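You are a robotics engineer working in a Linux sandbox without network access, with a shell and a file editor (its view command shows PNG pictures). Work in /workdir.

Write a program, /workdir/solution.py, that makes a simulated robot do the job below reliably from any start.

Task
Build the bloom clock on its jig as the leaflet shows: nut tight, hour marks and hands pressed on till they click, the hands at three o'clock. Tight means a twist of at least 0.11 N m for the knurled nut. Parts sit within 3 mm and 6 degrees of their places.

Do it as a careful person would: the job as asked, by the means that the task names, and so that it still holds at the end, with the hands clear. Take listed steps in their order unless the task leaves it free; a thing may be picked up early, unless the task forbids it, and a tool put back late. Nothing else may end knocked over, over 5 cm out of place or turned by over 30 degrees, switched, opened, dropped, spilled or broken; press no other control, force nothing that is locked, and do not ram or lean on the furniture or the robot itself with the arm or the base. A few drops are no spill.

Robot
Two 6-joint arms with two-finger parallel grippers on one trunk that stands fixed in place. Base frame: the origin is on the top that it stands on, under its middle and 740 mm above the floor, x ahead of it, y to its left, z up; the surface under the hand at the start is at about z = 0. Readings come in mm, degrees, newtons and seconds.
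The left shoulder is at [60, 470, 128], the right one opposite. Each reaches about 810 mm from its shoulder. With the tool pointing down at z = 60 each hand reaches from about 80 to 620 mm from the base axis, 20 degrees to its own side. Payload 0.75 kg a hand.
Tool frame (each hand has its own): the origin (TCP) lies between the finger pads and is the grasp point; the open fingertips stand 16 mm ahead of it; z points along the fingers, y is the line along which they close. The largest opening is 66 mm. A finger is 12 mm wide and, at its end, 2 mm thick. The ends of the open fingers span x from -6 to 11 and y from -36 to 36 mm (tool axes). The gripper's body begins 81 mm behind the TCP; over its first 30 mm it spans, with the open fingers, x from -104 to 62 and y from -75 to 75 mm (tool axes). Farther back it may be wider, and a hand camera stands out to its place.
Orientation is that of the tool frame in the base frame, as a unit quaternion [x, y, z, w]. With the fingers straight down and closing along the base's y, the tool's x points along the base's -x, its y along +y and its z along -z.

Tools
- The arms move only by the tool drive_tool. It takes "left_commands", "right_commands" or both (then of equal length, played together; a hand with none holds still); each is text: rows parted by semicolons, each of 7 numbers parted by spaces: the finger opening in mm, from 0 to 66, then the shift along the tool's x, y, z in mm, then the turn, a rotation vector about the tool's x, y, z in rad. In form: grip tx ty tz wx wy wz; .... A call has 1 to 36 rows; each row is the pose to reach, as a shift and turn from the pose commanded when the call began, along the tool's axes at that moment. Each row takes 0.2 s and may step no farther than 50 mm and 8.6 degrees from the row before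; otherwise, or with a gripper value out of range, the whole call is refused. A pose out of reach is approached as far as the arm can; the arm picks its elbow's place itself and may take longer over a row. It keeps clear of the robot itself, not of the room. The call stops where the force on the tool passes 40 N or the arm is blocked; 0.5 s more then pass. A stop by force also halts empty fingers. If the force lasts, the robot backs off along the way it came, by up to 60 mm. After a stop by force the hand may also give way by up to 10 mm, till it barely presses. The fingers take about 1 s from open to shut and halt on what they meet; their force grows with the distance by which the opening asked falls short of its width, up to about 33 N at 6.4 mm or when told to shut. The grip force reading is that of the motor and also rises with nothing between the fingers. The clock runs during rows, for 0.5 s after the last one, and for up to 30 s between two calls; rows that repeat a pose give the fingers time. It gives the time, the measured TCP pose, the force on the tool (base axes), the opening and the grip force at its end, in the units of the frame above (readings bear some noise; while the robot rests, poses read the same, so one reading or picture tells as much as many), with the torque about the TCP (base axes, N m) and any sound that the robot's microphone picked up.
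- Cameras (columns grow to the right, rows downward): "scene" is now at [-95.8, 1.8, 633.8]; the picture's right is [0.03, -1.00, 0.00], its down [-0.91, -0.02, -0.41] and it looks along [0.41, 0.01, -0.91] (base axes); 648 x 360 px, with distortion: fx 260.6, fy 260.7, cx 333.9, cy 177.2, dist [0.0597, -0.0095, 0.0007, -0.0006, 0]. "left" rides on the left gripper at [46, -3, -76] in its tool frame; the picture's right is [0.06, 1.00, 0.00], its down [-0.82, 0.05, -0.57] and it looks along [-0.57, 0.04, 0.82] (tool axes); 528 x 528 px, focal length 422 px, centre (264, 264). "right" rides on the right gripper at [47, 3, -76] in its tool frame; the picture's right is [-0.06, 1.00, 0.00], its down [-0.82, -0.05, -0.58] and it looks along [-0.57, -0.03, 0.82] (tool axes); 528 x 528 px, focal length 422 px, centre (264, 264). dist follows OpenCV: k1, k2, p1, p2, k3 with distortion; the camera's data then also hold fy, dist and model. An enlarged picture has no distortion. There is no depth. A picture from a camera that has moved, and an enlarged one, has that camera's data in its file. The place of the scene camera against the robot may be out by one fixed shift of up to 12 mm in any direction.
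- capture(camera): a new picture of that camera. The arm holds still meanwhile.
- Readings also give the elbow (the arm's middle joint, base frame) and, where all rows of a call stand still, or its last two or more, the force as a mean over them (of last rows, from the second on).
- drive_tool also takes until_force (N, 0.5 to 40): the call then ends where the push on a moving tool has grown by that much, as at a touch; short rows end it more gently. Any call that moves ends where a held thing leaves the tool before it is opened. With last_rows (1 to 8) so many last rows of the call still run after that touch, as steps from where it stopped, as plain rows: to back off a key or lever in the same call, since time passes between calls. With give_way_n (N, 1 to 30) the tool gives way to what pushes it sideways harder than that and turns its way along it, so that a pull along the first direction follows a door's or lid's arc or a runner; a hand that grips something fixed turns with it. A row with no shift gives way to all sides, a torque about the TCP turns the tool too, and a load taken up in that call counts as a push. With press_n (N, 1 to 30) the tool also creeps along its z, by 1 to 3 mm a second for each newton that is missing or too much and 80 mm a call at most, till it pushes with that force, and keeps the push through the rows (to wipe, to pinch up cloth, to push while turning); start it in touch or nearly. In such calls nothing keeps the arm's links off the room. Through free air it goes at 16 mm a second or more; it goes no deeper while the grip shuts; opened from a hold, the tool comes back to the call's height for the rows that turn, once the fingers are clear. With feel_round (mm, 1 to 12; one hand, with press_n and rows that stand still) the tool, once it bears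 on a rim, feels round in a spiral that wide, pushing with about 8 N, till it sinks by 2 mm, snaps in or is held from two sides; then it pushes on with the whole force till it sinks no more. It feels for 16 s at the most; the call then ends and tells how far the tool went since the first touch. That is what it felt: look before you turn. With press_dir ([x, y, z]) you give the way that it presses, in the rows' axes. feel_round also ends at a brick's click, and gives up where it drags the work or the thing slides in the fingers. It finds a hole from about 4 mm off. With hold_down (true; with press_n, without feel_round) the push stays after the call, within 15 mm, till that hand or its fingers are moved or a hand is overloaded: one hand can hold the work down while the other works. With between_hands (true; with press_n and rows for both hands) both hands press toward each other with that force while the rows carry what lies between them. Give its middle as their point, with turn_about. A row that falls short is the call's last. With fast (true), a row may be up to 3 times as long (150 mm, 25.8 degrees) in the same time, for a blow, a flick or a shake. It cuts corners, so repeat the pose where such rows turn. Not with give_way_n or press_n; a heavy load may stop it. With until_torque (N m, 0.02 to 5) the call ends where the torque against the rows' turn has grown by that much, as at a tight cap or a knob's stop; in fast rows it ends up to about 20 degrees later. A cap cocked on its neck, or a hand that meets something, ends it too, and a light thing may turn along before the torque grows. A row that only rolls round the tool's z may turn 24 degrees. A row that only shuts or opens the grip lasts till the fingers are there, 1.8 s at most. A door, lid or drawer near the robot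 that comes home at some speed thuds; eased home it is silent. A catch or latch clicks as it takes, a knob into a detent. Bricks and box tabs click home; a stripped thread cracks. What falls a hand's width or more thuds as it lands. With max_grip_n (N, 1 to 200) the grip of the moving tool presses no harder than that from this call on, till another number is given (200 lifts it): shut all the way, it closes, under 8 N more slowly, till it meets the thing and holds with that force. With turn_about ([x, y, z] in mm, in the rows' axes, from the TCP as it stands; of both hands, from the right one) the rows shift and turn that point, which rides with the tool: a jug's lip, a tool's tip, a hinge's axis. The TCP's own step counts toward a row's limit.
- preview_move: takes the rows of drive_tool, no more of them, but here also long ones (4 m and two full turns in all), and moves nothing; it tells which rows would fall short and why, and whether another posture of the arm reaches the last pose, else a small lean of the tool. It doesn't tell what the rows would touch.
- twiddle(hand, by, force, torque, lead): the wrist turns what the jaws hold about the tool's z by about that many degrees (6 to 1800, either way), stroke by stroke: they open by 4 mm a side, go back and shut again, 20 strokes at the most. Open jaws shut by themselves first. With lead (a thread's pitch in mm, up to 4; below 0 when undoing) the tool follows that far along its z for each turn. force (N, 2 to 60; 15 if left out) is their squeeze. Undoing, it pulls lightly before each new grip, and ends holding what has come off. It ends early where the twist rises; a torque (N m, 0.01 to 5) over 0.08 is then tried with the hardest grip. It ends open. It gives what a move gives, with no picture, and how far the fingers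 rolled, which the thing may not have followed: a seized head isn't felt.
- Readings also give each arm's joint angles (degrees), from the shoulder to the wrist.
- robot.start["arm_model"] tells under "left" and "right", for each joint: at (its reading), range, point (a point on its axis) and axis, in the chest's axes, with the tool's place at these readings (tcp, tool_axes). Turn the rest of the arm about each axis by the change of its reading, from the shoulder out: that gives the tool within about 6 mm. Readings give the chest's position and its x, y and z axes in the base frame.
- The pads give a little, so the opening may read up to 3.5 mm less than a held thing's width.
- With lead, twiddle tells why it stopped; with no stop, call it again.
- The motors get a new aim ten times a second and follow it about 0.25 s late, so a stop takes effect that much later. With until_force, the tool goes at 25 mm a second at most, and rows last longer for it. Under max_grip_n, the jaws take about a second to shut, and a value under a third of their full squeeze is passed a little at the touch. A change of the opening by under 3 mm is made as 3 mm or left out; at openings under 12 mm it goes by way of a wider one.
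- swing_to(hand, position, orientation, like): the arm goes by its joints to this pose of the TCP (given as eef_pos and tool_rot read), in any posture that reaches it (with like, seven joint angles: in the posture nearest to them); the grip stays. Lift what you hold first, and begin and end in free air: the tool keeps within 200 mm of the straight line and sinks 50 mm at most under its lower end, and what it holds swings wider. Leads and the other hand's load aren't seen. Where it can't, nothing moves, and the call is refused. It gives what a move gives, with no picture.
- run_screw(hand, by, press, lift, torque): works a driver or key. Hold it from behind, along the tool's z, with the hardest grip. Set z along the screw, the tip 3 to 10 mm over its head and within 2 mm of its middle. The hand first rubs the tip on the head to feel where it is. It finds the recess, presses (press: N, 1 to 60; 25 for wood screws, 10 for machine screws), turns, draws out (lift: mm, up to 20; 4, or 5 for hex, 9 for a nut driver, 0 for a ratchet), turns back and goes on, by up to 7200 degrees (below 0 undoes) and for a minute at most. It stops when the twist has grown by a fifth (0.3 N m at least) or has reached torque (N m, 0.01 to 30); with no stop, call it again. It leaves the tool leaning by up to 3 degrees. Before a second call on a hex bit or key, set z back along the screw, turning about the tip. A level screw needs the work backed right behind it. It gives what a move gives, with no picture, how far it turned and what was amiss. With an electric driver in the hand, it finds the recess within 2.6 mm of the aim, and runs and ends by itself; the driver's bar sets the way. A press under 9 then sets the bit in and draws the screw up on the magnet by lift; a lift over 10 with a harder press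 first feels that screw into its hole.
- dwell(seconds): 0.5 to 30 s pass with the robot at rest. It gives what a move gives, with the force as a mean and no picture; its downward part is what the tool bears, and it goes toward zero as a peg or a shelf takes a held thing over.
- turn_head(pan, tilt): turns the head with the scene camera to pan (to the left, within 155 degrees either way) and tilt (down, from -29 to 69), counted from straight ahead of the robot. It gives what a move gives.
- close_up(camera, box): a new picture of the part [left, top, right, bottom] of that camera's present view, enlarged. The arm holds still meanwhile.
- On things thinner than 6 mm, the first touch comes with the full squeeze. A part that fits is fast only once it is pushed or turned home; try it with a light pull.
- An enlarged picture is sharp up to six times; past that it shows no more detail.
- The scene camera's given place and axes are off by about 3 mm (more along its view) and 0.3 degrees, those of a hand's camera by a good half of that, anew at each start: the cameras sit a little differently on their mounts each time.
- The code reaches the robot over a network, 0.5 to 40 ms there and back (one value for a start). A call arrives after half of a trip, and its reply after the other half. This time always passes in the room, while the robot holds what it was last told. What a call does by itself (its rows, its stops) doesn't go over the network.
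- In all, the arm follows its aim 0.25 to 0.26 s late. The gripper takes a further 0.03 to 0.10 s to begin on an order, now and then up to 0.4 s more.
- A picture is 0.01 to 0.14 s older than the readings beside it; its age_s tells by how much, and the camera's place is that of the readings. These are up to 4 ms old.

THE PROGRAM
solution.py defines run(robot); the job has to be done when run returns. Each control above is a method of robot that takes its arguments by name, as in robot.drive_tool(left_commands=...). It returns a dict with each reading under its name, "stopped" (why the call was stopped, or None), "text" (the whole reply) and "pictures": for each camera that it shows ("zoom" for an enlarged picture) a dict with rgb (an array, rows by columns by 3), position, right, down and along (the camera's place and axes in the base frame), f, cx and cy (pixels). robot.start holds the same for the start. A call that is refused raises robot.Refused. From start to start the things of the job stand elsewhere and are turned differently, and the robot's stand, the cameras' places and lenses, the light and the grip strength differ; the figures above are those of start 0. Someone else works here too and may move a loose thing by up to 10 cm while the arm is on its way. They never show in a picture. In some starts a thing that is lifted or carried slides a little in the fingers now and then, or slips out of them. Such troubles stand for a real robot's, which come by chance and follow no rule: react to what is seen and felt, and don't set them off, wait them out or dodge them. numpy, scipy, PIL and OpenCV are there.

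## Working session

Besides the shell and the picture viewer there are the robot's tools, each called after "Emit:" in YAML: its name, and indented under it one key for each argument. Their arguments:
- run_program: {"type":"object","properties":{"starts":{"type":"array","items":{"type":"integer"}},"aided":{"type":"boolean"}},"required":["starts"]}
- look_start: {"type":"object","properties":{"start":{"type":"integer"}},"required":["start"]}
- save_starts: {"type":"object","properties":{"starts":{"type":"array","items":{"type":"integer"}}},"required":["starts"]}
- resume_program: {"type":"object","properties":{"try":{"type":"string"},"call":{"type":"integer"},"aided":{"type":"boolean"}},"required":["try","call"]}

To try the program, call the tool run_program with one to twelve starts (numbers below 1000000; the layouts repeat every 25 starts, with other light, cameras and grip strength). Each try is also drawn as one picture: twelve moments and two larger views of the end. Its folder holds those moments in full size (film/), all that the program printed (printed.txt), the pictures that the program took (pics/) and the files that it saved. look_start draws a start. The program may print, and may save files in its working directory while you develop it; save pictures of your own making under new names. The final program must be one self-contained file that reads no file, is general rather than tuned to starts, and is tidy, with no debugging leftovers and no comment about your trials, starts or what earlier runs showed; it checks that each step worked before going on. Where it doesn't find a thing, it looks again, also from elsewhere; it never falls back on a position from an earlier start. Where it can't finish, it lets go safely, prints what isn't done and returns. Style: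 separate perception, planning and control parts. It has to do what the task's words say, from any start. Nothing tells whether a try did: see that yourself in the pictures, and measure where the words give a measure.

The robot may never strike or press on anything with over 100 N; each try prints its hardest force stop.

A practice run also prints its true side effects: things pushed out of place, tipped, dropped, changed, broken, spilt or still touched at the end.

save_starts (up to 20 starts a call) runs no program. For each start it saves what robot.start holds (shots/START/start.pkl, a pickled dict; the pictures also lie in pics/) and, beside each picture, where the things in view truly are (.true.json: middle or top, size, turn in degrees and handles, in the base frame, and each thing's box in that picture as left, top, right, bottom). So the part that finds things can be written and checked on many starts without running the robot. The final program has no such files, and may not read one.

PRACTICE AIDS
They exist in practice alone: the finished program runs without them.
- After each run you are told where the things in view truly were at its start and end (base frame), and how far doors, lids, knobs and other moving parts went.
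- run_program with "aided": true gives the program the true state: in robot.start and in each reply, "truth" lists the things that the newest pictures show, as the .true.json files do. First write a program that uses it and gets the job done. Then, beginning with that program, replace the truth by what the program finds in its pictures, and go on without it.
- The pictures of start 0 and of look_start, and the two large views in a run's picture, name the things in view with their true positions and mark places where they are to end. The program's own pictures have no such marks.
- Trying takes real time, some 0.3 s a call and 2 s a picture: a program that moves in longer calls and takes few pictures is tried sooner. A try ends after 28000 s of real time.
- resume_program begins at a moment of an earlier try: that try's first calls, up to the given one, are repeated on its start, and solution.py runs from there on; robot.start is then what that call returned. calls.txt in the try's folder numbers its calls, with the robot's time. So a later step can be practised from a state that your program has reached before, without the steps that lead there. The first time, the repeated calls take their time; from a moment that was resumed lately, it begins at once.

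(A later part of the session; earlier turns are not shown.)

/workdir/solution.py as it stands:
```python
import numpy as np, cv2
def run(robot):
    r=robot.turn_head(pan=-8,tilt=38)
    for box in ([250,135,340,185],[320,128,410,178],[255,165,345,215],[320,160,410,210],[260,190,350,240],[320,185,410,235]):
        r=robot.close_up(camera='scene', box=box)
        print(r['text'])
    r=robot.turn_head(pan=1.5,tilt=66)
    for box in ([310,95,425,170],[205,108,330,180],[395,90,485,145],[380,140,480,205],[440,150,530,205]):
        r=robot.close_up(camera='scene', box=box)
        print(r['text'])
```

View /workdir/tmp/leaf.png

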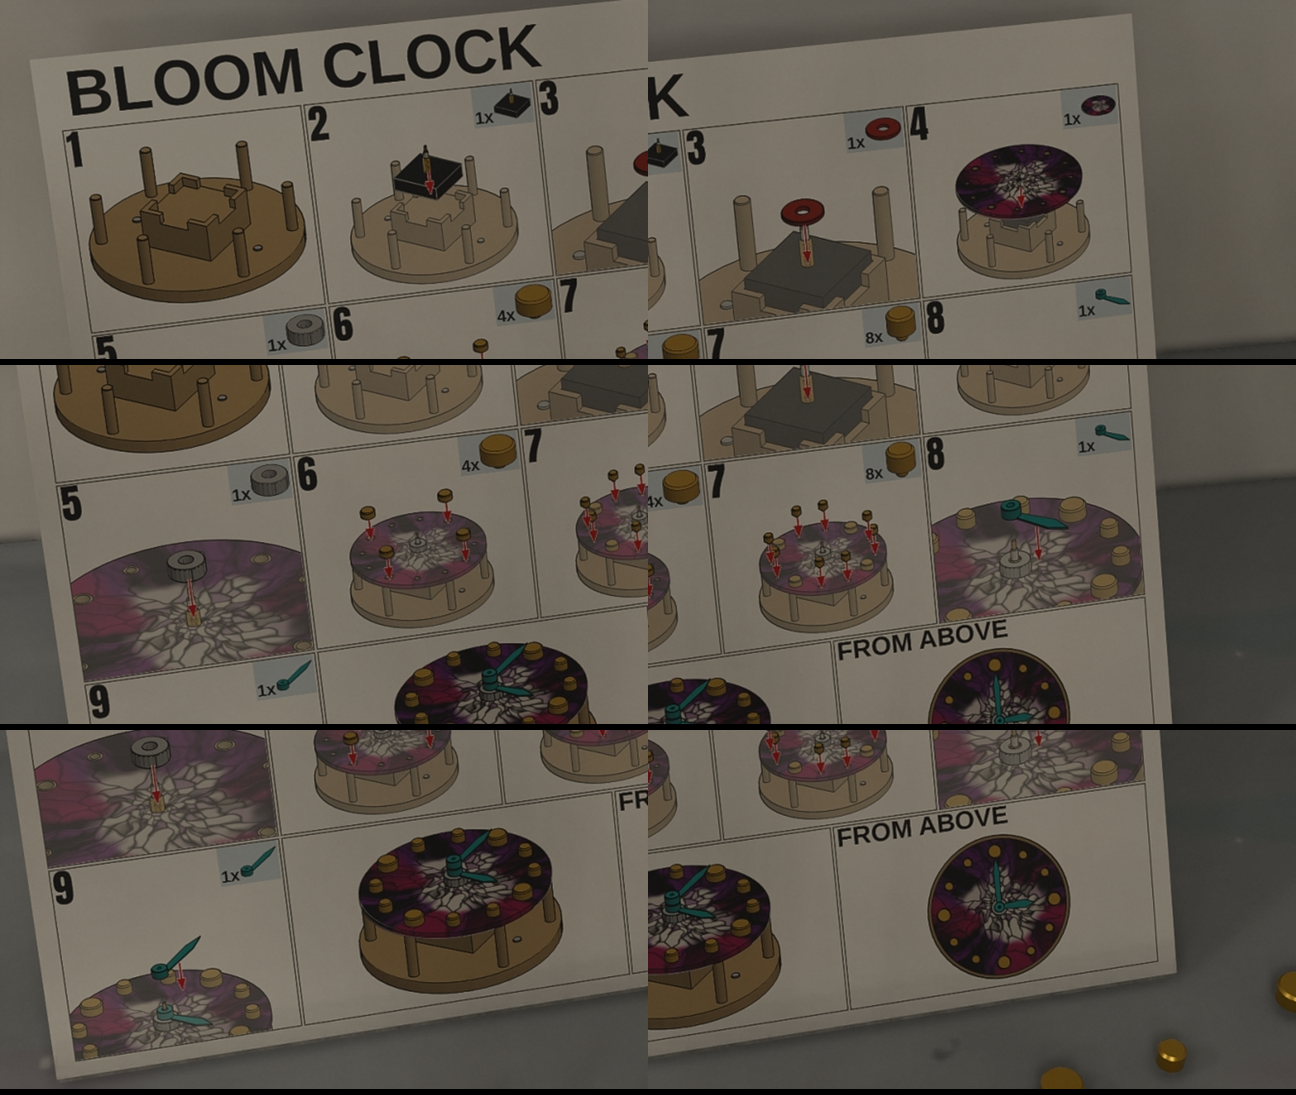

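View /workdir/tmp/parts.png

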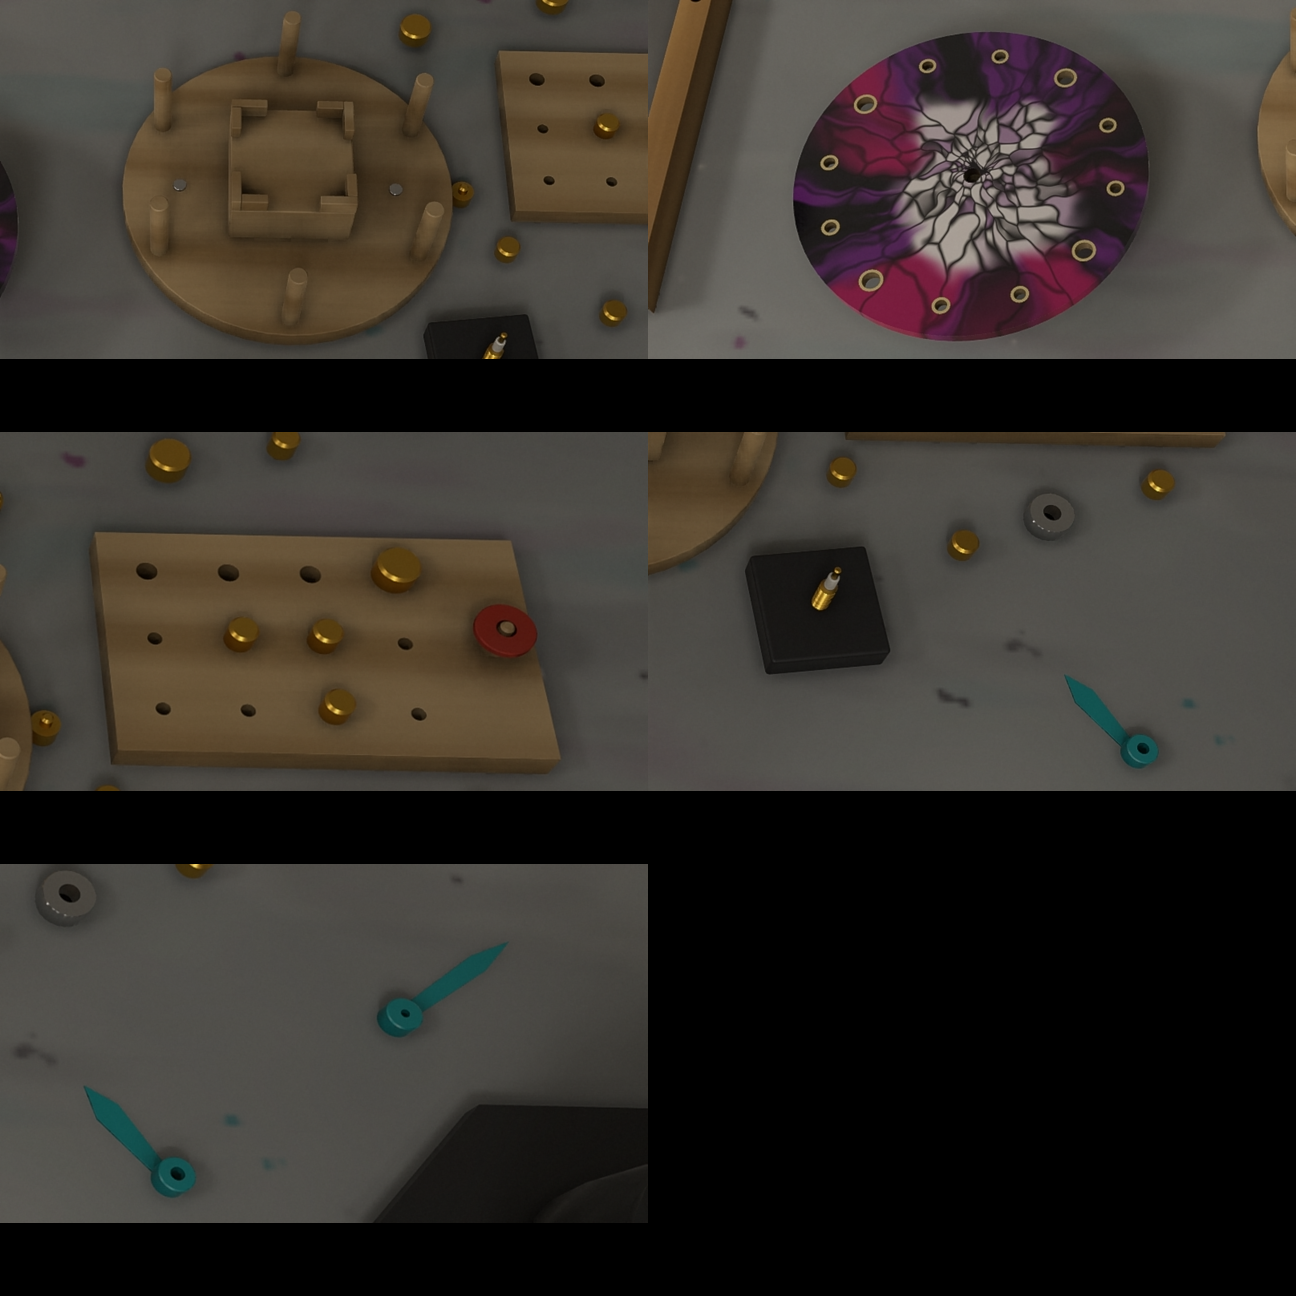

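```bash
cd /workdir; python3 -c "
import json,glob
for i in range(20):
    seen={}
    for c in ('scene','right','left'):
        for t in json.load(open(f'shots/{i}/pics/000_{c}.true.json'))['things']:
            seen[(t['name'],tuple(t['centre']))]=t
    print('start',i,len(seen))
    print('   ','; '.join(f\"{t['name'].replace(' hour mark','').replace('painted clock ','').replace('clock ','').replace('rubber ','').replace('knurled ','')} {[int(v) for v in t['centre']]} y{int(t['yaw'])}\"+(f\" TILT {t['tilt']} {t['size']}\" if t['tilt'] else '') for k,t in sorted(seen.items())))
keys=set()
for f in glob.glob('shots/*/pics/*.true.json'):
    for t in json.load(open(f))['things']: keys|={(t['name'],tuple(t['size']),tuple(t.keys()))}
for k in sorted(keys): print(k)
"
```

```text
start 0 16
    movement [197, -165, 25] y7; hour hand [148, -296, 4] y35; nut [252, -284, 5] y-14; large [389, -319, 14] y-90; large [427, -141, 7] y-92; large [454, -228, 7] y-1; large [494, -352, 7] y22; face [250, 177, 48] y-124; washer [353, -357, 23] y-90; small [233, -239, 7] y-153; small [269, -338, 7] y-66; small [272, -184, 7] y124; small [317, -283, 14] y-90; small [353, -283, 14] y-90; small [353, -247, 14] y-90; small [466, -282, 7] y-144
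start 1 16
    movement [36, -197, 25] y-160; nut [173, -243, 5] y27; large [445, -179, 7] y-120; large [447, -119, 7] y-62; large [460, -295, 7] y121; large [562, -337, 7] y-180; face [205, 142, 48] y-56; washer [353, -357, 23] y-90; small [262, -184, 7] y-146; small [317, -319, 14] y-90; small [317, -283, 14] y-90; small [317, -247, 14] y-90; small [353, -283, 14] y-90; small [455, -256, 7] y30; small [463, -350, 7] y152; small [465, -82, 7] y-26
start 2 16
    movement [414, 36, 25] y-70; nut [92, -225, 5] y-154; large [389, -283, 14] y-90; large [389, -247, 14] y-90; large [405, -166, 7] y31; large [459, -382, 7] y-31; face [304, 209, 48] y-69; washer [353, -357, 23] y-90; small [153, -310, 7] y129; small [179, -375, 7] y-74; small [180, -190, 7] y-84; small [245, -208, 7] y-110; small [268, -261, 7] y-171 TILT 180 [13.0, 13.0, 14.0]; small [285, -294, 6] y-92 TILT 90 [13.0, 13.0, 14.0]; small [317, -247, 14] y-90; small [353, -283, 14] y-90
start 3 16
    movement [188, -145, 25] y-64; hour hand [211, -318, 4] y-35; nut [170, -266, 5] y155; large [439, -319, 14] y-90; large [439, -247, 14] y-90; large [484, -268, 7] y-4; large [485, -361, 7] y96; minute hand [232, -512, 4] y-26; oak frame strip [358, 515, 11] y0; oak frame strip [362, 463, 11] y-179; face [311, 137, 48] y-78; washer [403, -357, 23] y-90; small [289, -257, 7] y-180; small [320, -194, 7] y43; small [367, -247, 14] y-90; small [403, -319, 14] y-90
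start 4 16
    movement [434, -3, 25] y-58; nut [188, -179, 5] y-18; large [417, -175, 7] y-107; large [433, -345, 14] y-99; large [438, -309, 14] y-99; large [444, -274, 14] y-99; face [362, 171, 48] y-94; washer [392, -377, 23] y-99; small [185, -218, 7] y64; small [186, -116, 7] y118; small [233, -129, 7] y-157; small [273, -236, 7] y1; small [301, -294, 7] y-27; small [313, -171, 6] y9 TILT 90 [13.0, 13.0, 14.0]; small [362, -334, 14] y-99; small [408, -268, 14] y-99
start 5 16
    movement [207, -222, 25] y57; nut [216, -328, 5] y-103; large [389, -247, 14] y-90; large [390, -183, 8] y37 TILT 44 [19.0, 19.0, 14.0]; large [437, -327, 7] y-46; large [440, -235, 7] y-5; face [336, 132, 48] y-79; washer [353, -357, 23] y-90; small [162, -136, 7] y15; small [167, -307, 7] y114; small [240, -150, 7] y120; small [317, -319, 14] y-90; small [317, -211, 14] y-90; small [353, -319, 14] y-90; small [353, -283, 14] y-90; small [425, -80, 7] y-168
start 6 16
    movement [183, -356, 25] y-70; hour hand [291, -336, 4] y-170; nut [240, -239, 5] y-91; large [439, -297, 14] y-90; large [503, -145, 7] y57; large [512, -289, 7] y-76; large [544, -376, 7] y50; face [403, 158, 48] y-77; washer [403, -407, 23] y-90; small [253, -192, 7] y171; small [309, -236, 7] y-80; small [335, -316, 6] y91 TILT 90 [13.0, 13.0, 14.0]; small [367, -369, 14] y-90; small [403, -369, 14] y-90; small [403, -333, 14] y-90; small [437, -260, 14] y-164
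start 7 16
    movement [488, -173, 25] y-78; nut [175, -279, 5] y-37; large [272, -196, 7] y148; large [468, -319, 8] y40 TILT 42 [19.0, 19.0, 14.0]; large [496, -359, 7] y-16; large [506, -285, 7] y-97; face [346, 81, 48] y-92; washer [403, -407, 23] y-90; small [200, -427, 7] y-81; small [251, -283, 7] y45; small [296, -239, 7] y34; small [318, -275, 7] y-171; small [336, -213, 7] y109; small [367, -261, 14] y-90; small [403, -369, 14] y-90; small [403, -297, 14] y-90
start 8 16
    movement [143, -185, 25] y-144; nut [152, -262, 5] y68; large [377, -161, 7] y170; large [389, -319, 14] y-90; large [389, -283, 14] y-90; large [389, -247, 14] y-90; face [267, 205, 48] y-125; washer [353, -357, 23] y-90; small [130, -91, 7] y121; small [200, -119, 7] y111; small [215, -178, 7] y-140; small [240, -270, 7] y-121; small [258, -231, 7] y-6; small [284, -307, 6] y89 TILT 90 [13.0, 13.0, 14.0]; small [353, -319, 14] y-90; small [353, -247, 14] y-90
start 9 16
    movement [134, -60, 25] y35; hour hand [213, -356, 4] y-68; nut [135, -235, 5] y-95; large [258, -182, 7] y-128; large [448, -317, 7] y-161; large [465, -245, 7] y-47; large [515, -250, 7] y154; minute hand [298, -427, 4] y151; oak frame strip [308, 411, 11] y-1; oak frame strip [308, 515, 11] y0; oak frame strip [312, 463, 11] y-179; face [315, 171, 48] y-77; pin holder [353, -283, 13] y-90; washer [353, -357, 23] y-90; small [152, -139, 7] y19; small [432, -193, 7] y95
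start 10 16
    movement [177, -248, 25] y-34; hour hand [235, -350, 4] y81; nut [264, -261, 5] y-115; large [439, -369, 14] y-90; large [514, -82, 7] y-7; large [524, -205, 7] y-98; large [529, -284, 7] y-140; face [298, 102, 48] y-93; washer [403, -407, 23] y-90; small [300, -215, 7] y19; small [312, -261, 7] y135; small [367, -369, 14] y-90; small [367, -333, 14] y-90; small [367, -297, 14] y-90; small [403, -333, 14] y-90; small [485, -258, 7] y-11 TILT 180 [13.0, 13.0, 14.0]
start 11 16
    movement [124, -144, 25] y-80; hour hand [143, -323, 4] y159; nut [276, -393, 5] y-155; large [342, -520, 7] y-109; large [439, -297, 14] y-90; large [439, -261, 14] y-90; large [484, -354, 7] y129; face [347, 73, 48] y-56; washer [403, -407, 23] y-90; small [209, -306, 7] y-175; small [227, -351, 7] y136; small [312, -349, 7] y35; small [367, -333, 14] y-90; small [367, -297, 14] y-90; small [367, -261, 14] y-90; small [403, -297, 14] y-90
start 12 16
    movement [103, -259, 25] y46; hour hand [162, -360, 4] y61; nut [268, -253, 5] y82; large [443, -166, 7] y-73; large [454, -110, 7] y42; large [506, -234, 7] y28; large [538, -318, 7] y-58; face [342, 206, 48] y-110; washer [399, -366, 23] y-91; small [316, -203, 7] y13; small [363, -327, 14] y-91; small [364, -291, 14] y-91; small [365, -255, 14] y-91; small [399, -328, 14] y-91; small [401, -256, 14] y-91; small [484, -327, 7] y-56
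start 13 16
    movement [135, -83, 25] y-109; hour hand [219, -278, 4] y101; nut [260, -186, 5] y-86; large [420, -365, 14] y-101; large [518, -133, 7] y21; minute hand [216, -466, 4] y155; oak frame strip [358, 515, 11] y0; oak frame strip [362, 463, 11] y-179; face [371, 110, 48] y-67; washer [377, -395, 23] y-101; small [349, -351, 14] y-101; small [356, -315, 14] y-101; small [363, -280, 14] y-101; small [370, -245, 14] y-101; small [384, -358, 14] y-101; small [438, -223, 6] y164 TILT 90 [13.0, 13.0, 14.0]
start 14 16
    movement [159, -157, 25] y-178; hour hand [204, -322, 4] y102; nut [150, -249, 5] y-77; large [439, -283, 14] y-90; large [439, -247, 14] y-90; large [477, -224, 7] y-157; large [524, -244, 7] y-88; minute hand [250, -433, 4] y-44; oak frame strip [358, 411, 11] y-1; oak frame strip [358, 515, 11] y0; oak frame strip [362, 359, 11] y180; oak frame strip [362, 463, 11] y-179; face [314, 135, 48] y-55; washer [403, -357, 23] y-90; small [256, -352, 7] y-82; small [356, -428, 7] y-12
start 15 16
    movement [170, -348, 25] y155; nut [223, -174, 5] y-50; large [367, -422, 7] y-111; large [389, -283, 14] y-90; large [389, -247, 14] y-90; large [432, -138, 7] y24; face [370, 182, 48] y-119; washer [353, -357, 23] y-90; small [285, -223, 6] y92 TILT 90 [13.0, 13.0, 14.0]; small [317, -319, 14] y-90; small [317, -283, 14] y-90; small [353, -247, 14] y-19; small [353, -211, 14] y-90; small [439, -241, 7] y-35; small [444, -296, 7] y121; small [458, -182, 7] y152
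start 16 16
    movement [470, -237, 25] y-165; hour hand [151, -228, 4] y-67; nut [112, -159, 5] y-77; large [394, -322, 14] y-91; large [394, -286, 14] y-91; large [395, -250, 14] y-91; large [402, -185, 8] y176 TILT 45 [19.0, 19.0, 14.0]; minute hand [218, -395, 4] y41; oak frame strip [308, 515, 11] y0; oak frame strip [312, 463, 11] y-179; face [278, 109, 48] y-62; washer [357, -359, 23] y-91; small [290, -276, 6] y-91 TILT 90 [13.0, 13.0, 14.0]; small [323, -248, 14] y-91; small [358, -285, 14] y-91; small [360, -213, 14] y-91
start 17 16
    movement [431, 17, 25] y81; hour hand [114, -302, 4] y-86; nut [207, -170, 5] y68; large [389, -247, 14] y-90; large [472, -305, 7] y-132; large [474, -379, 7] y-180; large [482, -80, 7] y-9; minute hand [228, -416, 4] y-41; face [210, 151, 48] y-62; washer [353, -357, 23] y-90; small [182, -59, 7] y-130; small [212, -295, 7] y171; small [317, -319, 14] y-90; small [353, -283, 14] y-90; small [441, -342, 7] y151; small [447, -237, 7] y-121
start 18 16
    movement [232, -170, 25] y135; nut [121, -159, 5] y19; large [439, -283, 14] y-90; large [460, -139, 7] y-33; large [502, -227, 7] y27; large [573, -236, 7] y-101; face [272, 141, 48] y-95; washer [403, -357, 23] y-90; small [228, -240, 7] y66; small [258, -330, 7] y94; small [315, -218, 7] y24; small [332, -161, 7] y130; small [403, -319, 14] y-90; small [403, -283, 14] y-90; small [411, -168, 7] y22; small [439, -249, 14] y-30
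start 19 16
    movement [148, -87, 25] y-32; hour hand [297, -416, 4] y-138; nut [169, -217, 5] y-167; large [389, -283, 14] y-90; large [389, -247, 14] y-90; large [389, -211, 14] y-90; large [441, -313, 7] y-24; face [224, 201, 48] y-112; washer [353, -357, 23] y-90; small [197, -306, 7] y-89; small [222, -219, 7] y60; small [260, -344, 6] y-63 TILT 90 [13.0, 13.0, 14.0]; small [317, -283, 14] y-90; small [317, -211, 14] y-90; small [321, -162, 7] y-162; small [474, -84, 7] y-80
('clock movement', (56.0, 56.0, 50.0), ('name', 'centre', 'size', 'yaw', 'tilt', 'foot_top_z'))
('clock movement', (56.0, 56.0, 50.0), ('name', 'centre', 'size', 'yaw', 'tilt', 'foot_top_z', 'box'))
('hour hand', (54.0, 14.0, 8.0), ('name', 'centre', 'size', 'yaw', 'tilt', 'foot_top_z'))
('hour hand', (54.0, 14.0, 8.0), ('name', 'centre', 'size', 'yaw', 'tilt', 'foot_top_z', 'box'))
('knurled nut', (22.0, 22.0, 9.0), ('name', 'centre', 'size', 'yaw', 'tilt', 'foot_top_z'))
('knurled nut', (22.0, 22.0, 9.0), ('name', 'centre', 'size', 'yaw', 'tilt', 'foot_top_z', 'box'))
('large hour mark', (19.0, 19.0, 14.0), ('name', 'centre', 'size', 'yaw', 'tilt', 'foot_top_z'))
('large hour mark', (19.0, 19.0, 14.0), ('name', 'centre', 'size', 'yaw', 'tilt', 'foot_top_z', 'box'))
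('minute hand', (14.0, 73.0, 8.0), ('name', 'centre', 'size', 'yaw', 'tilt', 'foot_top_z'))
('minute hand', (14.0, 73.0, 8.0), ('name', 'centre', 'size', 'yaw', 'tilt', 'foot_top_z', 'box'))
('oak frame strip', (242.0, 18.0, 22.0), ('name', 'centre', 'size', 'yaw', 'tilt', 'foot_top_z'))
('oak frame strip', (242.0, 18.0, 22.0), ('name', 'centre', 'size', 'yaw', 'tilt', 'foot_top_z', 'box'))
('painted clock face', (180.0, 180.0, 6.0), ('name', 'centre', 'size', 'yaw', 'tilt', 'foot_top_z'))
('painted clock face', (180.0, 180.0, 6.0), ('name', 'centre', 'size', 'yaw', 'tilt', 'foot_top_z', 'box'))
('pin holder', (185.0, 114.0, 26.0), ('name', 'centre', 'size', 'yaw', 'tilt', 'foot_top_z'))
('pin holder', (185.0, 114.0, 26.0), ('name', 'centre', 'size', 'yaw', 'tilt', 'foot_top_z', 'box'))
('rubber washer', (26.0, 26.0, 3.0), ('name', 'centre', 'size', 'yaw', 'tilt', 'foot_top_z'))
('rubber washer', (26.0, 26.0, 3.0), ('name', 'centre', 'size', 'yaw', 'tilt', 'foot_top_z', 'box'))
('small hour mark', (13.0, 13.0, 14.0), ('name', 'centre', 'size', 'yaw', 'tilt', 'foot_top_z'))
('small hour mark', (13.0, 13.0, 14.0), ('name', 'centre', 'size', 'yaw', 'tilt', 'foot_top_z', 'box'))
```

Emit:
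look_start:
  start: 1

```text
time: 0.0
left_eef_pos: [395.3, 469.8, 204.2]
left_tool_rot: [0.004, 1.0, 0.001, -0.006]
left_wrist_force: [-0.6, 0.6, 0.0]
left_ft_torque: [0.02, -0.08, 0.01]
left_opening: 66.0
left_grasp_force: 0.0
left_joint angles: [0.1, -3.9, 0.0, 99.2, -0.1, 85.4, -0.3]
left_elbow: [99.1, 470.2, 431.2]
right_eef_pos: [278.5, -312.5, 348.7]
right_tool_rot: [-0.001, 1.0, -0.003, -0.004]
right_wrist_force: [0.1, 0.2, -0.5]
right_ft_torque: [-0.02, -0.03, 0.0]
right_opening: 66.0
right_grasp_force: 0.1
right_joint angles: [35.8, -12.3, 0.0, 79.9, 0.0, 113.0, 35.7]
right_elbow: [55.2, -473.0, 434.0]
chest position: [-0.1, -0.0, 127.9]
chest axes: [[1.0, 0.0, 0.0], [0.0, 1.0, 0.0], [0.0, 0.0, 1.0]]
head pan, tilt: [-1.8, 61.6]
pictures: runs/004_start1/pics/000_scene.png, runs/004_start1/pics/000_right.png, runs/004_start1/pics/000_left.png
```

```bash
cd /workdir; mkdir -p exp
cat > exp/e1.py <<'EOF'
import numpy as np, cv2, os, pickle
from scipy.spatial.transform import Rotation as Rot
def pose(r,h):
    T=np.eye(4); T[:3,:3]=Rot.from_quat(r[h+'_tool_rot']).as_matrix(); T[:3,3]=r[h+'_eef_pos']; return T
def rows(g,steps): return '; '.join(' '.join(f'{v:.4f}' for v in [g,*s]) for s in steps)
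def show(tag,r,h='right'):
    print(tag, 't',r['time'], r[h+'_eef_pos'], np.round(Rot.from_quat(r[h+'_tool_rot']).as_quat(),4), 'F',r[h+'_wrist_force'],'q',r[h+'_joint angles'], r[h+'_opening'], r['stopped'], list(r['pictures']))
def run(robot):
    print(os.getcwd(), os.listdir('.'))
    print([m for m in dir(robot) if not m.startswith('_')])
    r=robot.start
    show('start',r)
    r=robot.drive_tool(right_commands=rows(66,[[0,0,0,0,0,0]]))
    print(r['text'])
    show('still',r)
    r=robot.drive_tool(right_commands=rows(66,[[0,30*k,15*k,0,0,0] for k in range(1,11)]))
    show('move 0,300,150',r)
    r=robot.dwell(seconds=2); show('dwell',r)
    for ax in range(3):
        for sgn in (1,-1):
            for k in range(8):
                s=[0]*6; s[ax]=sgn*1.0
                r=robot.drive_tool(right_commands=rows(66,[s])); show(f'ax{ax} {sgn}',r)
    r=robot.turn_head(pan=-10,tilt=50)
    r=robot.capture(camera='scene')
EOF
cp exp/e1.py solution.py
```

```text
(no output)
```

Emit:
run_program:
  starts: [0]

```text
start 0: the program ran to its end; ended at 42 s after 53 calls; force stops 0; side effects: none; picture: runs/005_start0/film.png
truly, at the start (base frame, mm): clock movement middle [197.0, -165.0, 25.0], turned 7.0 degrees; rubber washer middle [353.0, -357.0, 23.0], turned -90.0 degrees; painted clock face middle [250.0, 177.0, 48.0], turned -124.0 degrees; knurled nut middle [252.0, -284.0, 5.0], turned -14.0 degrees; large hour mark middle [427.0, -141.0, 7.0], turned -92.0 degrees; small hour mark middle [233.0, -239.0, 7.0], turned -153.0 degrees; large hour mark middle [454.0, -228.0, 7.0], turned -1.0 degrees; small hour mark middle [317.0, -283.0, 14.0], turned -90.0 degrees; small hour mark middle [269.0, -338.0, 7.0], turned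 -66.0 degrees; large hour mark middle [494.0, -352.0, 7.0], turned 22.0 degrees; small hour mark middle [272.0, -184.0, 7.0], turned 124.0 degrees; small hour mark middle [353.0, -247.0, 14.0], turned -90.0 degrees; large hour mark middle [389.0, -319.0, 14.0], turned -90.0 degrees; small hour mark middle [353.0, -283.0, 14.0], turned -90.0 degrees; small hour mark middle [466.0, -282.0, 7.0], turned -144.0 degrees; hour hand middle [148.0, -296.0, 4.0], turned 35.0 degrees
truly, at the end (base frame, mm): clock movement middle [197.0, -165.0, 25.0], turned 7.0 degrees; rubber washer middle [353.0, -357.0, 23.0], turned -90.0 degrees; painted clock face middle [250.0, 177.0, 48.0], turned -124.0 degrees; knurled nut middle [252.0, -284.0, 5.0], turned -14.0 degrees; large hour mark middle [427.0, -141.0, 7.0], turned -92.0 degrees; small hour mark middle [310.0, -161.0, 7.0], turned 172.0 degrees; small hour mark middle [233.0, -239.0, 7.0], turned -153.0 degrees; large hour mark middle [454.0, -228.0, 7.0], turned -1.0 degrees; small hour mark middle [317.0, -283.0, 14.0], turned -90.0 degrees; small hour mark middle [269.0, -338.0, 7.0], turned -66.0 degrees; large hour mark middle [494.0, -352.0, 7.0], turned 22.0 degrees; small hour mark middle [272.0, -184.0, 7.0], turned 124.0 degrees; large hour mark middle [389.0, -319.0, 14.0], turned -90.0 degrees; small hour mark middle [353.0, -283.0, 14.0], turned -90.0 degrees; hour hand middle [148.0, -296.0, 4.0], turned 35.0 degrees; minute hand middle [218.0, -434.0, 4.0], turned -146.0 degrees
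one []
ax1 -1 t 28.9 [331.0, -100.1, 122.5] [ 0.      0.9999 -0.013  -0.004 ] F [5.9, 9.8, 3.3] q [54.0, 22.5, 0.0, 79.0, -0.4, 80.0, 54.0] 65.9 None []
ax2 1 t 29.6 [331.0, -100.2, 122.4] [ 0.      0.9999 -0.013  -0.004 ] F [6.1, 10.0, 3.3] q [54.0, 22.5, 0.0, 79.1, -0.4, 80.0, 54.0] 65.9 None []
ax2 1 t 30.3 [331.6, -100.6, 121.8] [ 0.      0.9999 -0.012  -0.005 ] F [6.7, 10.3, 4.1] q [53.9, 22.5, 0.0, 79.2, -0.4, 79.8, 53.9] 65.9 None []
ax2 1 t 31.0 [331.6, -100.9, 121.2] [ 0.      0.9999 -0.012  -0.005 ] F [4.1, 7.3, 3.1] q [53.9, 22.5, 0.0, 79.4, -0.4, 79.6, 53.9] 65.9 None []
ax2 1 t 31.7 [331.9, -100.5, 121.0] [ 0.      0.9999 -0.011  -0.004 ] F [6.2, 8.5, 3.4] q [53.9, 22.5, 0.0, 79.4, -0.4, 79.4, 53.9] 65.9 None []
ax2 1 t 32.5 [331.6, -100.5, 120.0] [ 0.      0.9999 -0.011  -0.004 ] F [5.9, 8.9, 3.7] q [53.9, 22.5, 0.0, 79.6, -0.4, 79.2, 53.9] 65.9 None []
ax2 1 t 33.2 [331.4, -100.9, 118.7] [ 0.      0.9999 -0.011  -0.004 ] F [5.2, 8.6, 3.6] q [53.9, 22.5, 0.0, 79.9, -0.4, 79.0, 53.9] 65.9 None []
ax2 1 t 33.9 [331.5, -100.7, 118.4] [ 0.      0.9999 -0.011  -0.004 ] F [5.3, 7.0, 4.0] q [53.8, 22.5, 0.0, 79.9, -0.4, 78.9, 53.9] 65.9 None []
ax2 1 t 34.6 [331.5, -100.8, 118.3] [ 0.      0.9999 -0.011  -0.004 ] F [5.1, 7.7, 3.6] q [53.8, 22.5, 0.0, 80.0, -0.4, 78.9, 53.9] 65.9 None []
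ax2 -1 t 35.3 [331.5, -100.9, 118.2] [ 0.      0.9999 -0.011  -0.004 ] F [2.7, 3.8, 1.5] q [53.8, 22.5, 0.0, 80.0, -0.4, 78.8, 53.9] 65.9 None []
ax2 -1 t 36.1 [331.5, -100.9, 118.2] [ 0.      0.9999 -0.011  -0.004 ] F [1.5, 2.4, 0.3] q [53.8, 22.5, 0.0, 80.0, -0.4, 78.8, 53.9] 65.9 None []
ax2 -1 t 36.8 [331.5, -101.0, 118.2] [ 0.      0.9999 -0.011  -0.004 ] F [-0.4, 0.8, -1.3] q [53.8, 22.5, 0.0, 80.0, -0.4, 78.8, 53.9] 65.9 None []
ax2 -1 t 37.5 [331.3, -101.2, 118.2] [ 0.      0.9999 -0.012  -0.004 ] F [-2.3, -1.9, -3.7] q [53.8, 22.5, 0.0, 80.0, -0.4, 78.9, 53.9] 65.9 None []
ax2 -1 t 38.2 [331.3, -101.6, 118.4] [ 0.      0.9999 -0.013  -0.004 ] F [-1.6, -1.1, -3.9] q [53.8, 22.5, 0.0, 80.0, -0.4, 79.1, 53.9] 65.9 None []
ax2 -1 t 39.0 [331.4, -101.6, 118.5] [ 0.      0.9999 -0.013  -0.004 ] F [-1.4, -1.0, -2.7] q [53.8, 22.5, 0.0, 79.9, -0.4, 79.1, 53.9] 65.9 None []
ax2 -1 t 39.7 [331.1, -101.9, 118.7] [ 0.      0.9999 -0.013  -0.005 ] F [-0.9, -0.7, -3.5] q [53.8, 22.5, 0.0, 79.9, -0.4, 79.2, 53.9] 65.9 None []
ax2 -1 t 40.4 [330.4, -102.5, 118.9] [ 0.      0.9999 -0.016  -0.006 ] F [-4.6, -6.6, -5.2] q [53.8, 22.5, 0.0, 79.9, -0.4, 79.6, 53.9] 65.9 None []
```

```bash
cd /workdir; head -70 runs/005_start0/printed.txt | cut -c1-220; ls runs/005_start0/pics
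```

```text
/workdir/runs/005_start0 ['.link', 'solution.py', 'printed.txt', 'pics']
['Refused', 'start']
start t 0.0 [331.7, -400.6, 280.0] [ 0.     1.    -0.002 -0.004] F [0.0, 0.3, -0.1] q [14.5, -13.9, 0.0, 95.0, -0.1, 99.3, 14.4] 65.9 None ['scene', 'right', 'left']
time: 0.8
left_eef_pos: [396.9, 470.3, 276.5]
left_tool_rot: [0.0, 1.0, -0.001, -0.004]
left_wrist_force: [3.6, 0.3, 3.1]
left_mean force: [2.77, 0.06, 2.47]
left_ft_torque: [0.01, 0.2, -0.03]
left_opening: 65.9
left_grasp_force: 0.1
left_joint angles: [-0.1, -3.3, 0.0, 84.6, 0.1, 99.3, -0.2]
left_elbow: [102.0, 470.0, 431.1]
right_eef_pos: [331.8, -401.0, 279.9]
right_tool_rot: [0.0, 1.0, -0.004, -0.003]
right_wrist_force: [2.0, -1.0, 1.4]
right_mean force: [0.88, -0.77, 0.91]
right_ft_torque: [0.04, 0.2, 0.07]
right_opening: 65.9
right_grasp_force: 0.0
right_joint angles: [14.5, -13.9, 0.0, 95.0, -0.3, 99.3, 14.4]
right_elbow: [46.1, -474.1, 433.8]
right joints allow a turn about the tool's z of: [160.0, -190.0]
chest position: [0.0, 0.1, 127.9]
chest axes: [[1.0, 0.0, 0.0], [0.0, 1.0, 0.0], [0.0, 0.0, 1.0]]
head pan, tilt: [1.5, 66.1]
still t 0.8 [331.8, -401.0, 279.9] [ 0.     1.    -0.004 -0.003] F [2.0, -1.0, 1.4] q [14.5, -13.9, 0.0, 95.0, -0.3, 99.3, 14.4] 65.9 None []
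move 0,300,150 t 3.3 [329.7, -105.6, 128.9] [ 0.      0.9999 -0.011  -0.002 ] F [-8.8, -11.8, -1.4] q [53.8, 21.0, 0.0, 80.2, -0.6, 79.9, 53.8] 65.9 None []
dwell t 5.8 [330.7, -102.9, 128.1] [ 0.      0.9999 -0.01   -0.001 ] F [-7.4, -10.9, -1.9] q [53.8, 21.4, 0.0, 79.7, -0.5, 79.9, 53.8] 65.9 None []
ax0 1 t 6.5 [330.8, -102.8, 128.2] [ 0.     1.    -0.009 -0.001] F [-5.6, -7.8, -1.5] q [53.8, 21.4, 0.0, 79.6, -0.5, 79.9, 53.8] 65.9 None []
ax0 1 t 7.2 [330.7, -102.7, 128.2] [ 0.     1.    -0.009 -0.001] F [-3.2, -4.8, 0.6] q [53.8, 21.4, 0.0, 79.6, -0.5, 79.9, 53.8] 65.9 None []
ax0 1 t 8.0 [329.8, -102.1, 128.3] [-0.001  1.    -0.009 -0.001] F [-1.0, -1.7, 1.7] q [53.9, 21.4, 0.0, 79.6, -0.5, 79.9, 53.9] 65.9 None []
ax0 1 t 8.7 [329.1, -101.6, 128.2] [-0.001  1.    -0.009 -0.001] F [1.8, 1.2, 3.0] q [54.1, 21.4, 0.0, 79.7, -0.5, 79.9, 54.0] 65.9 None []
ax0 1 t 9.4 [328.0, -101.2, 127.7] [-0.002   0.9999 -0.01   -0.001 ] F [4.4, 5.5, 4.8] q [54.2, 21.4, 0.0, 79.8, -0.5, 79.8, 54.1] 65.9 None []
ax0 1 t 10.1 [326.7, -101.7, 125.8] [-0.002   0.9999 -0.011  -0.003 ] F [5.5, 7.5, 4.0] q [54.3, 21.4, 0.0, 80.2, -0.5, 79.6, 54.2] 65.9 None []
ax0 1 t 10.8 [326.5, -101.7, 125.5] [-0.002   0.9999 -0.011  -0.003 ] F [5.4, 6.5, 4.2] q [54.3, 21.4, 0.0, 80.2, -0.5, 79.6, 54.2] 65.9 None []
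ax0 1 t 11.6 [325.2, -101.4, 124.6] [-0.002   0.9999 -0.011  -0.003 ] F [4.9, 7.7, 3.1] q [54.5, 21.4, 0.0, 80.4, -0.5, 79.5, 54.4] 65.9 None []
ax0 -1 t 12.3 [325.1, -101.4, 124.5] [-0.002   0.9999 -0.011  -0.003 ] F [5.7, 6.9, 3.1] q [54.5, 21.4, 0.0, 80.4, -0.5, 79.5, 54.4] 65.9 None []
ax0 -1 t 13.0 [325.0, -101.4, 124.4] [-0.002   0.9999 -0.011  -0.003 ] F [3.1, 4.1, 2.8] q [54.5, 21.4, 0.0, 80.4, -0.5, 79.5, 54.4] 65.9 None []
ax0 -1 t 13.7 [325.0, -101.5, 124.4] [-0.002   0.9999 -0.011  -0.003 ] F [-0.7, 1.5, 1.1] q [54.5, 21.4, 0.0, 80.4, -0.5, 79.5, 54.4] 65.9 None []
ax0 -1 t 14.4 [325.7, -101.9, 124.4] [-0.001   0.9999 -0.011  -0.003 ] F [-1.0, -2.5, -0.3] q [54.4, 21.4, 0.0, 80.4, -0.5, 79.5, 54.4] 65.9 None []
ax0 -1 t 15.2 [326.1, -101.7, 124.4] [-0.001   0.9999 -0.011  -0.003 ] F [-6.1, -6.4, -1.8] q [54.4, 21.4, 0.0, 80.4, -0.5, 79.5, 54.3] 65.9 None []
ax0 -1 t 15.9 [327.3, -102.3, 124.8] [-0.001   0.9999 -0.011  -0.003 ] F [-9.7, -11.2, -4.1] q [54.2, 21.4, 0.0, 80.3, -0.5, 79.5, 54.2] 65.9 None []
ax0 -1 t 16.6 [327.7, -102.4, 125.0] [-0.001   0.9999 -0.011  -0.003 ] F [-8.2, -10.7, -4.0] q [54.1, 21.4, 0.0, 80.2, -0.5, 79.5, 54.1] 65.9 None []
ax0 -1 t 17.3 [329.3, -102.1, 126.4] [ 0.     1.    -0.009 -0.002] F [-9.7, -12.0, -4.6] q [54.0, 21.5, 0.0, 80.0, -0.5, 79.5, 54.0] 65.9 None []
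ax1 1 t 18.0 [330.0, -101.1, 128.4] [ 0.     1.    -0.008  0.   ] F [-10.4, -13.4, -5.3] q [54.0, 21.5, 0.0, 79.5, -0.5, 79.7, 54.0] 65.9 None []
ax1 1 t 18.8 [330.6, -100.2, 128.5] [ 0.     1.    -0.007  0.   ] F [-10.0, -13.7, -4.5] q [54.0, 21.6, 0.0, 79.3, -0.5, 79.8, 54.0] 65.9 None []
ax1 1 t 19.5 [330.7, -99.9, 127.6] [ 0.     1.    -0.008 -0.001] F [-9.0, -13.6, -4.9] q [54.0, 21.8, 0.0, 79.2, -0.5, 79.8, 54.0] 65.9 None []
ax1 1 t 20.2 [331.8, -99.0, 127.8] [ 0.     1.    -0.007  0.   ] F [-9.7, -14.3, -3.4] q [54.0, 22.0, 0.0, 78.8, -0.5, 79.9, 54.0] 65.9 None []
ax1 1 t 20.9 [331.9, -98.2, 128.0] [ 0.     1.    -0.008  0.   ] F [-8.3, -14.2, -5.1] q [54.0, 22.2, 0.0, 78.5, -0.5, 80.0, 54.0] 65.9 None []
ax1 1 t 21.6 [331.3, -97.3, 128.1] [-0.001  1.    -0.008  0.   ] F [-8.8, -13.5, -4.0] q [54.1, 22.2, 0.0, 78.4, -0.5, 80.1, 54.0] 65.9 None []
ax1 1 t 22.4 [331.6, -96.8, 128.4] [-0.001  1.    -0.008  0.   ] F [-9.5, -13.6, -3.6] q [54.1, 22.4, 0.0, 78.2, -0.4, 80.2, 54.0] 65.9 None []
ax1 1 t 23.1 [332.0, -96.0, 128.7] [-0.001  1.    -0.008  0.   ] F [-9.3, -13.9, -5.5] q [54.2, 22.5, 0.0, 77.9, -0.4, 80.3, 54.1] 65.9 None []
ax1 -1 t 23.8 [331.2, -95.3, 128.7] [-0.002  1.    -0.008  0.   ] F [-4.2, -5.9, -0.1] q [54.3, 22.5, 0.0, 77.8, -0.4, 80.4, 54.2] 65.9 None []
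ax1 -1 t 24.5 [331.2, -95.3, 128.6] [-0.002  1.    -0.008  0.   ] F [-2.1, -2.0, 2.4] q [54.3, 22.5, 0.0, 77.8, -0.4, 80.4, 54.2] 65.9 None []
ax1 -1 t 25.2 [331.2, -95.3, 128.4] [-0.001  1.    -0.008  0.   ] F [2.7, 3.8, 4.1] q [54.3, 22.5, 0.0, 77.9, -0.4, 80.4, 54.2] 65.9 None []
ax1 -1 t 26.0 [331.4, -95.9, 128.0] [-0.001  1.    -0.008 -0.001] F [3.3, 6.8, 4.2] q [54.2, 22.5, 0.0, 77.9, -0.4, 80.4, 54.2] 65.9 None []
ax1 -1 t 26.7 [331.1, -96.7, 126.8] [-0.001  1.    -0.009 -0.002] F [4.3, 7.5, 3.9] q [54.2, 22.5, 0.0, 78.1, -0.4, 80.3, 54.2] 65.9 None []
ax1 -1 t 27.4 [330.6, -97.9, 125.6] [ 0.      0.9999 -0.011  -0.003 ] F [6.0, 8.4, 4.6] q [54.2, 22.5, 0.0, 78.4, -0.4, 80.3, 54.1] 65.9 None []
ax1 -1 t 28.1 [331.4, -99.0, 125.1] [ 0.      0.9999 -0.011  -0.004 ] F [5.9, 9.2, 4.3] q [54.0, 22.5, 0.0, 78.5, -0.4, 80.3, 54.0] 65.9 None []
ax1 -1 t 28.9 [331.0, -100.1, 122.5] [ 0.      0.9999 -0.013  -0.004 ] F [5.9, 9.8, 3.3] q [54.0, 22.5, 0.0, 79.0, -0.4, 80.0, 54.0] 65.9 None []
ax2 1 t 29.6 [331.0, -100.2, 122.4] [ 0.      0.9999 -0.013  -0.004 ] F [6.1, 10.0, 3.3] q [54.0, 22.5, 0.0, 79.1, -0.4, 80.0, 54.0] 65.9 None []
ax2 1 t 30.3 [331.6, -100.6, 121.8] [ 0.      0.9999 -0.012  -0.005 ] F [6.7, 10.3, 4.1] q [53.9, 22.5, 0.0, 79.2, -0.4, 79.8, 53.9] 65.9 None []
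ax2 1 t 31.0 [331.6, -100.9, 121.2] [ 0.      0.9999 -0.012  -0.005 ] F [4.1, 7.3, 3.1] q [53.9, 22.5, 0.0, 79.4, -0.4, 79.6, 53.9] 65.9 None []
ax2 1 t 31.7 [331.9, -100.5, 121.0] [ 0.      0.9999 -0.011  -0.004 ] F [6.2, 8.5, 3.4] q [53.9, 22.5, 0.0, 79.4, -0.4, 79.4, 53.9] 65.9 None []
ax2 1 t 32.5 [331.6, -100.5, 120.0] [ 0.      0.9999 -0.011  -0.004 ] F [5.9, 8.9, 3.7] q [53.9, 22.5, 0.0, 79.6, -0.4, 79.2, 53.9] 65.9 None []
ax2 1 t 33.2 [331.4, -100.9, 118.7] [ 0.      0.9999 -0.011  -0.004 ] F [5.2, 8.6, 3.6] q [53.9, 22.5, 0.0, 79.9, -0.4, 79.0, 53.9] 65.9 None []
ax2 1 t 33.9 [331.5, -100.7, 118.4] [ 0.      0.9999 -0.011  -0.004 ] F [5.3, 7.0, 4.0] q [53.8, 22.5, 0.0, 79.9, -0.4, 78.9, 53.9] 65.9 None []
ax2 1 t 34.6 [331.5, -100.8, 118.3] [ 0.      0.9999 -0.011  -0.004 ] F [5.1, 7.7, 3.6] q [53.8, 22.5, 0.0, 80.0, -0.4, 78.9, 53.9] 65.9 None []
ax2 -1 t 35.3 [331.5, -100.9, 118.2] [ 0.      0.9999 -0.011  -0.004 ] F [2.7, 3.8, 1.5] q [53.8, 22.5, 0.0, 80.0, -0.4, 78.8, 53.9] 65.9 None []
000_left.json
000_left.png
000_right.json
000_right.png
000_scene.json
000_scene.png
061_scene.json
061_scene.png
```

```bash
cd /workdir; cat > exp/base.py <<'EOF'
import numpy as np, cv2, os, pickle, time
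from scipy.spatial.transform import Rotation as Rot
np.set_printoptions(precision=2, suppress=True, linewidth=200)
def pose(r,h):
    T=np.eye(4); T[:3,:3]=Rot.from_quat(r[h+'_tool_rot']).as_matrix(); T[:3,3]=r[h+'_eef_pos']; return T
def rows(g,steps): return '; '.join(' '.join(f'{v:.5f}' for v in [g,*s]) for s in steps)
def show(tag,r,h='right'):
    print(tag, 't',r['time'], r[h+'_eef_pos'], 'F',r[h+'_wrist_force'],'q',r[h+'_joint angles'], r[h+'_opening'], r['stopped'])
def Rz(a): return Rot.from_euler('z',a,degrees=True).as_matrix()
def Ry(a): return Rot.from_euler('y',a,degrees=True).as_matrix()
def Rx(a): return Rot.from_euler('x',a,degrees=True).as_matrix()
DOWN=np.diag([-1.,1,-1])
def mk(p,R):
    T=np.eye(4); T[:3,:3]=R; T[:3,3]=p; return T
def swing(robot,h,T,**k):
    return robot.swing_to(hand=h,position=[float(v) for v in T[:3,3]],orientation=[float(v) for v in Rot.from_matrix(T[:3,:3]).as_quat()],**k)
def project(c,p):
    d=np.asarray(p,float)-c['position']; x=d@c['right']/(d@c['along']); y=d@c['down']/(d@c['along'])
    if 'dist' in c:
        k=c['dist']; r2=x*x+y*y; s=1+k[0]*r2+k[1]*r2*r2; x,y=x*s,y*s
    return np.array([c['cx']+c['f']*x,c['cy']+c['f']*y])
def zoom_at(robot,cam,c,p,mm):
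    u=project(c,p); h=mm/2*c['f']/((np.asarray(p)-c['position'])@c['along']); w=h*c['rgb'].shape[1]/c['rgb'].shape[0]
    return robot.close_up(camera=cam,box=[int(u[0]-w),int(u[1]-h),int(u[0]+w),int(u[1]+h)])['pictures']['zoom']
EOF
cat > exp/e2.py <<'EOF'
def run(robot):
    t0=time.time()
    robot.turn_head(pan=-10,tilt=50)
    c=robot.capture(camera='scene')['pictures']['scene']
    print('t',time.time()-t0)
    # tool z along +y (pointing left), tool y vertical or in the picture plane
    v=np.array([280,-100,280.])-c['position']; v/=np.linalg.norm(v)
    z=np.cross(v,[0,0,1]); z/=np.linalg.norm(z); z=-z
    for name,x in (('x_toward',-v),('x_up',np.cross(z,v)*np.sign(np.cross(z,v)[2])),('x_away',v)):
        R=np.c_[x,np.cross(z,x),z]
        try: r=swing(robot,'right',mk([280,0,280],R))
        except robot.Refused as e: print('refused',e); continue
        show(name,r); print('t',time.time()-t0)
        for g in (66,16):
            r=robot.drive_tool(right_commands=rows(g,[[0]*6])); show('g',r)
            zoom_at(robot,'scene',c,[280,-100,280],200); print('t',time.time()-t0)
    r=swing(robot,'right',mk([330,-270,100],DOWN)); show('board',r)
    for g in (66,40,25,13,0):
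        r=robot.drive_tool(right_commands=rows(g,[[0]*6])); show('g',r); print('t',time.time()-t0)
        robot.capture(camera='right'); print('t',time.time()-t0)
    r=robot.close_up(camera='right',box=[180,130,356,306]); print(r['text'])
EOF
cat exp/base.py exp/e2.py > solution.py
```

```text
(no output)
```

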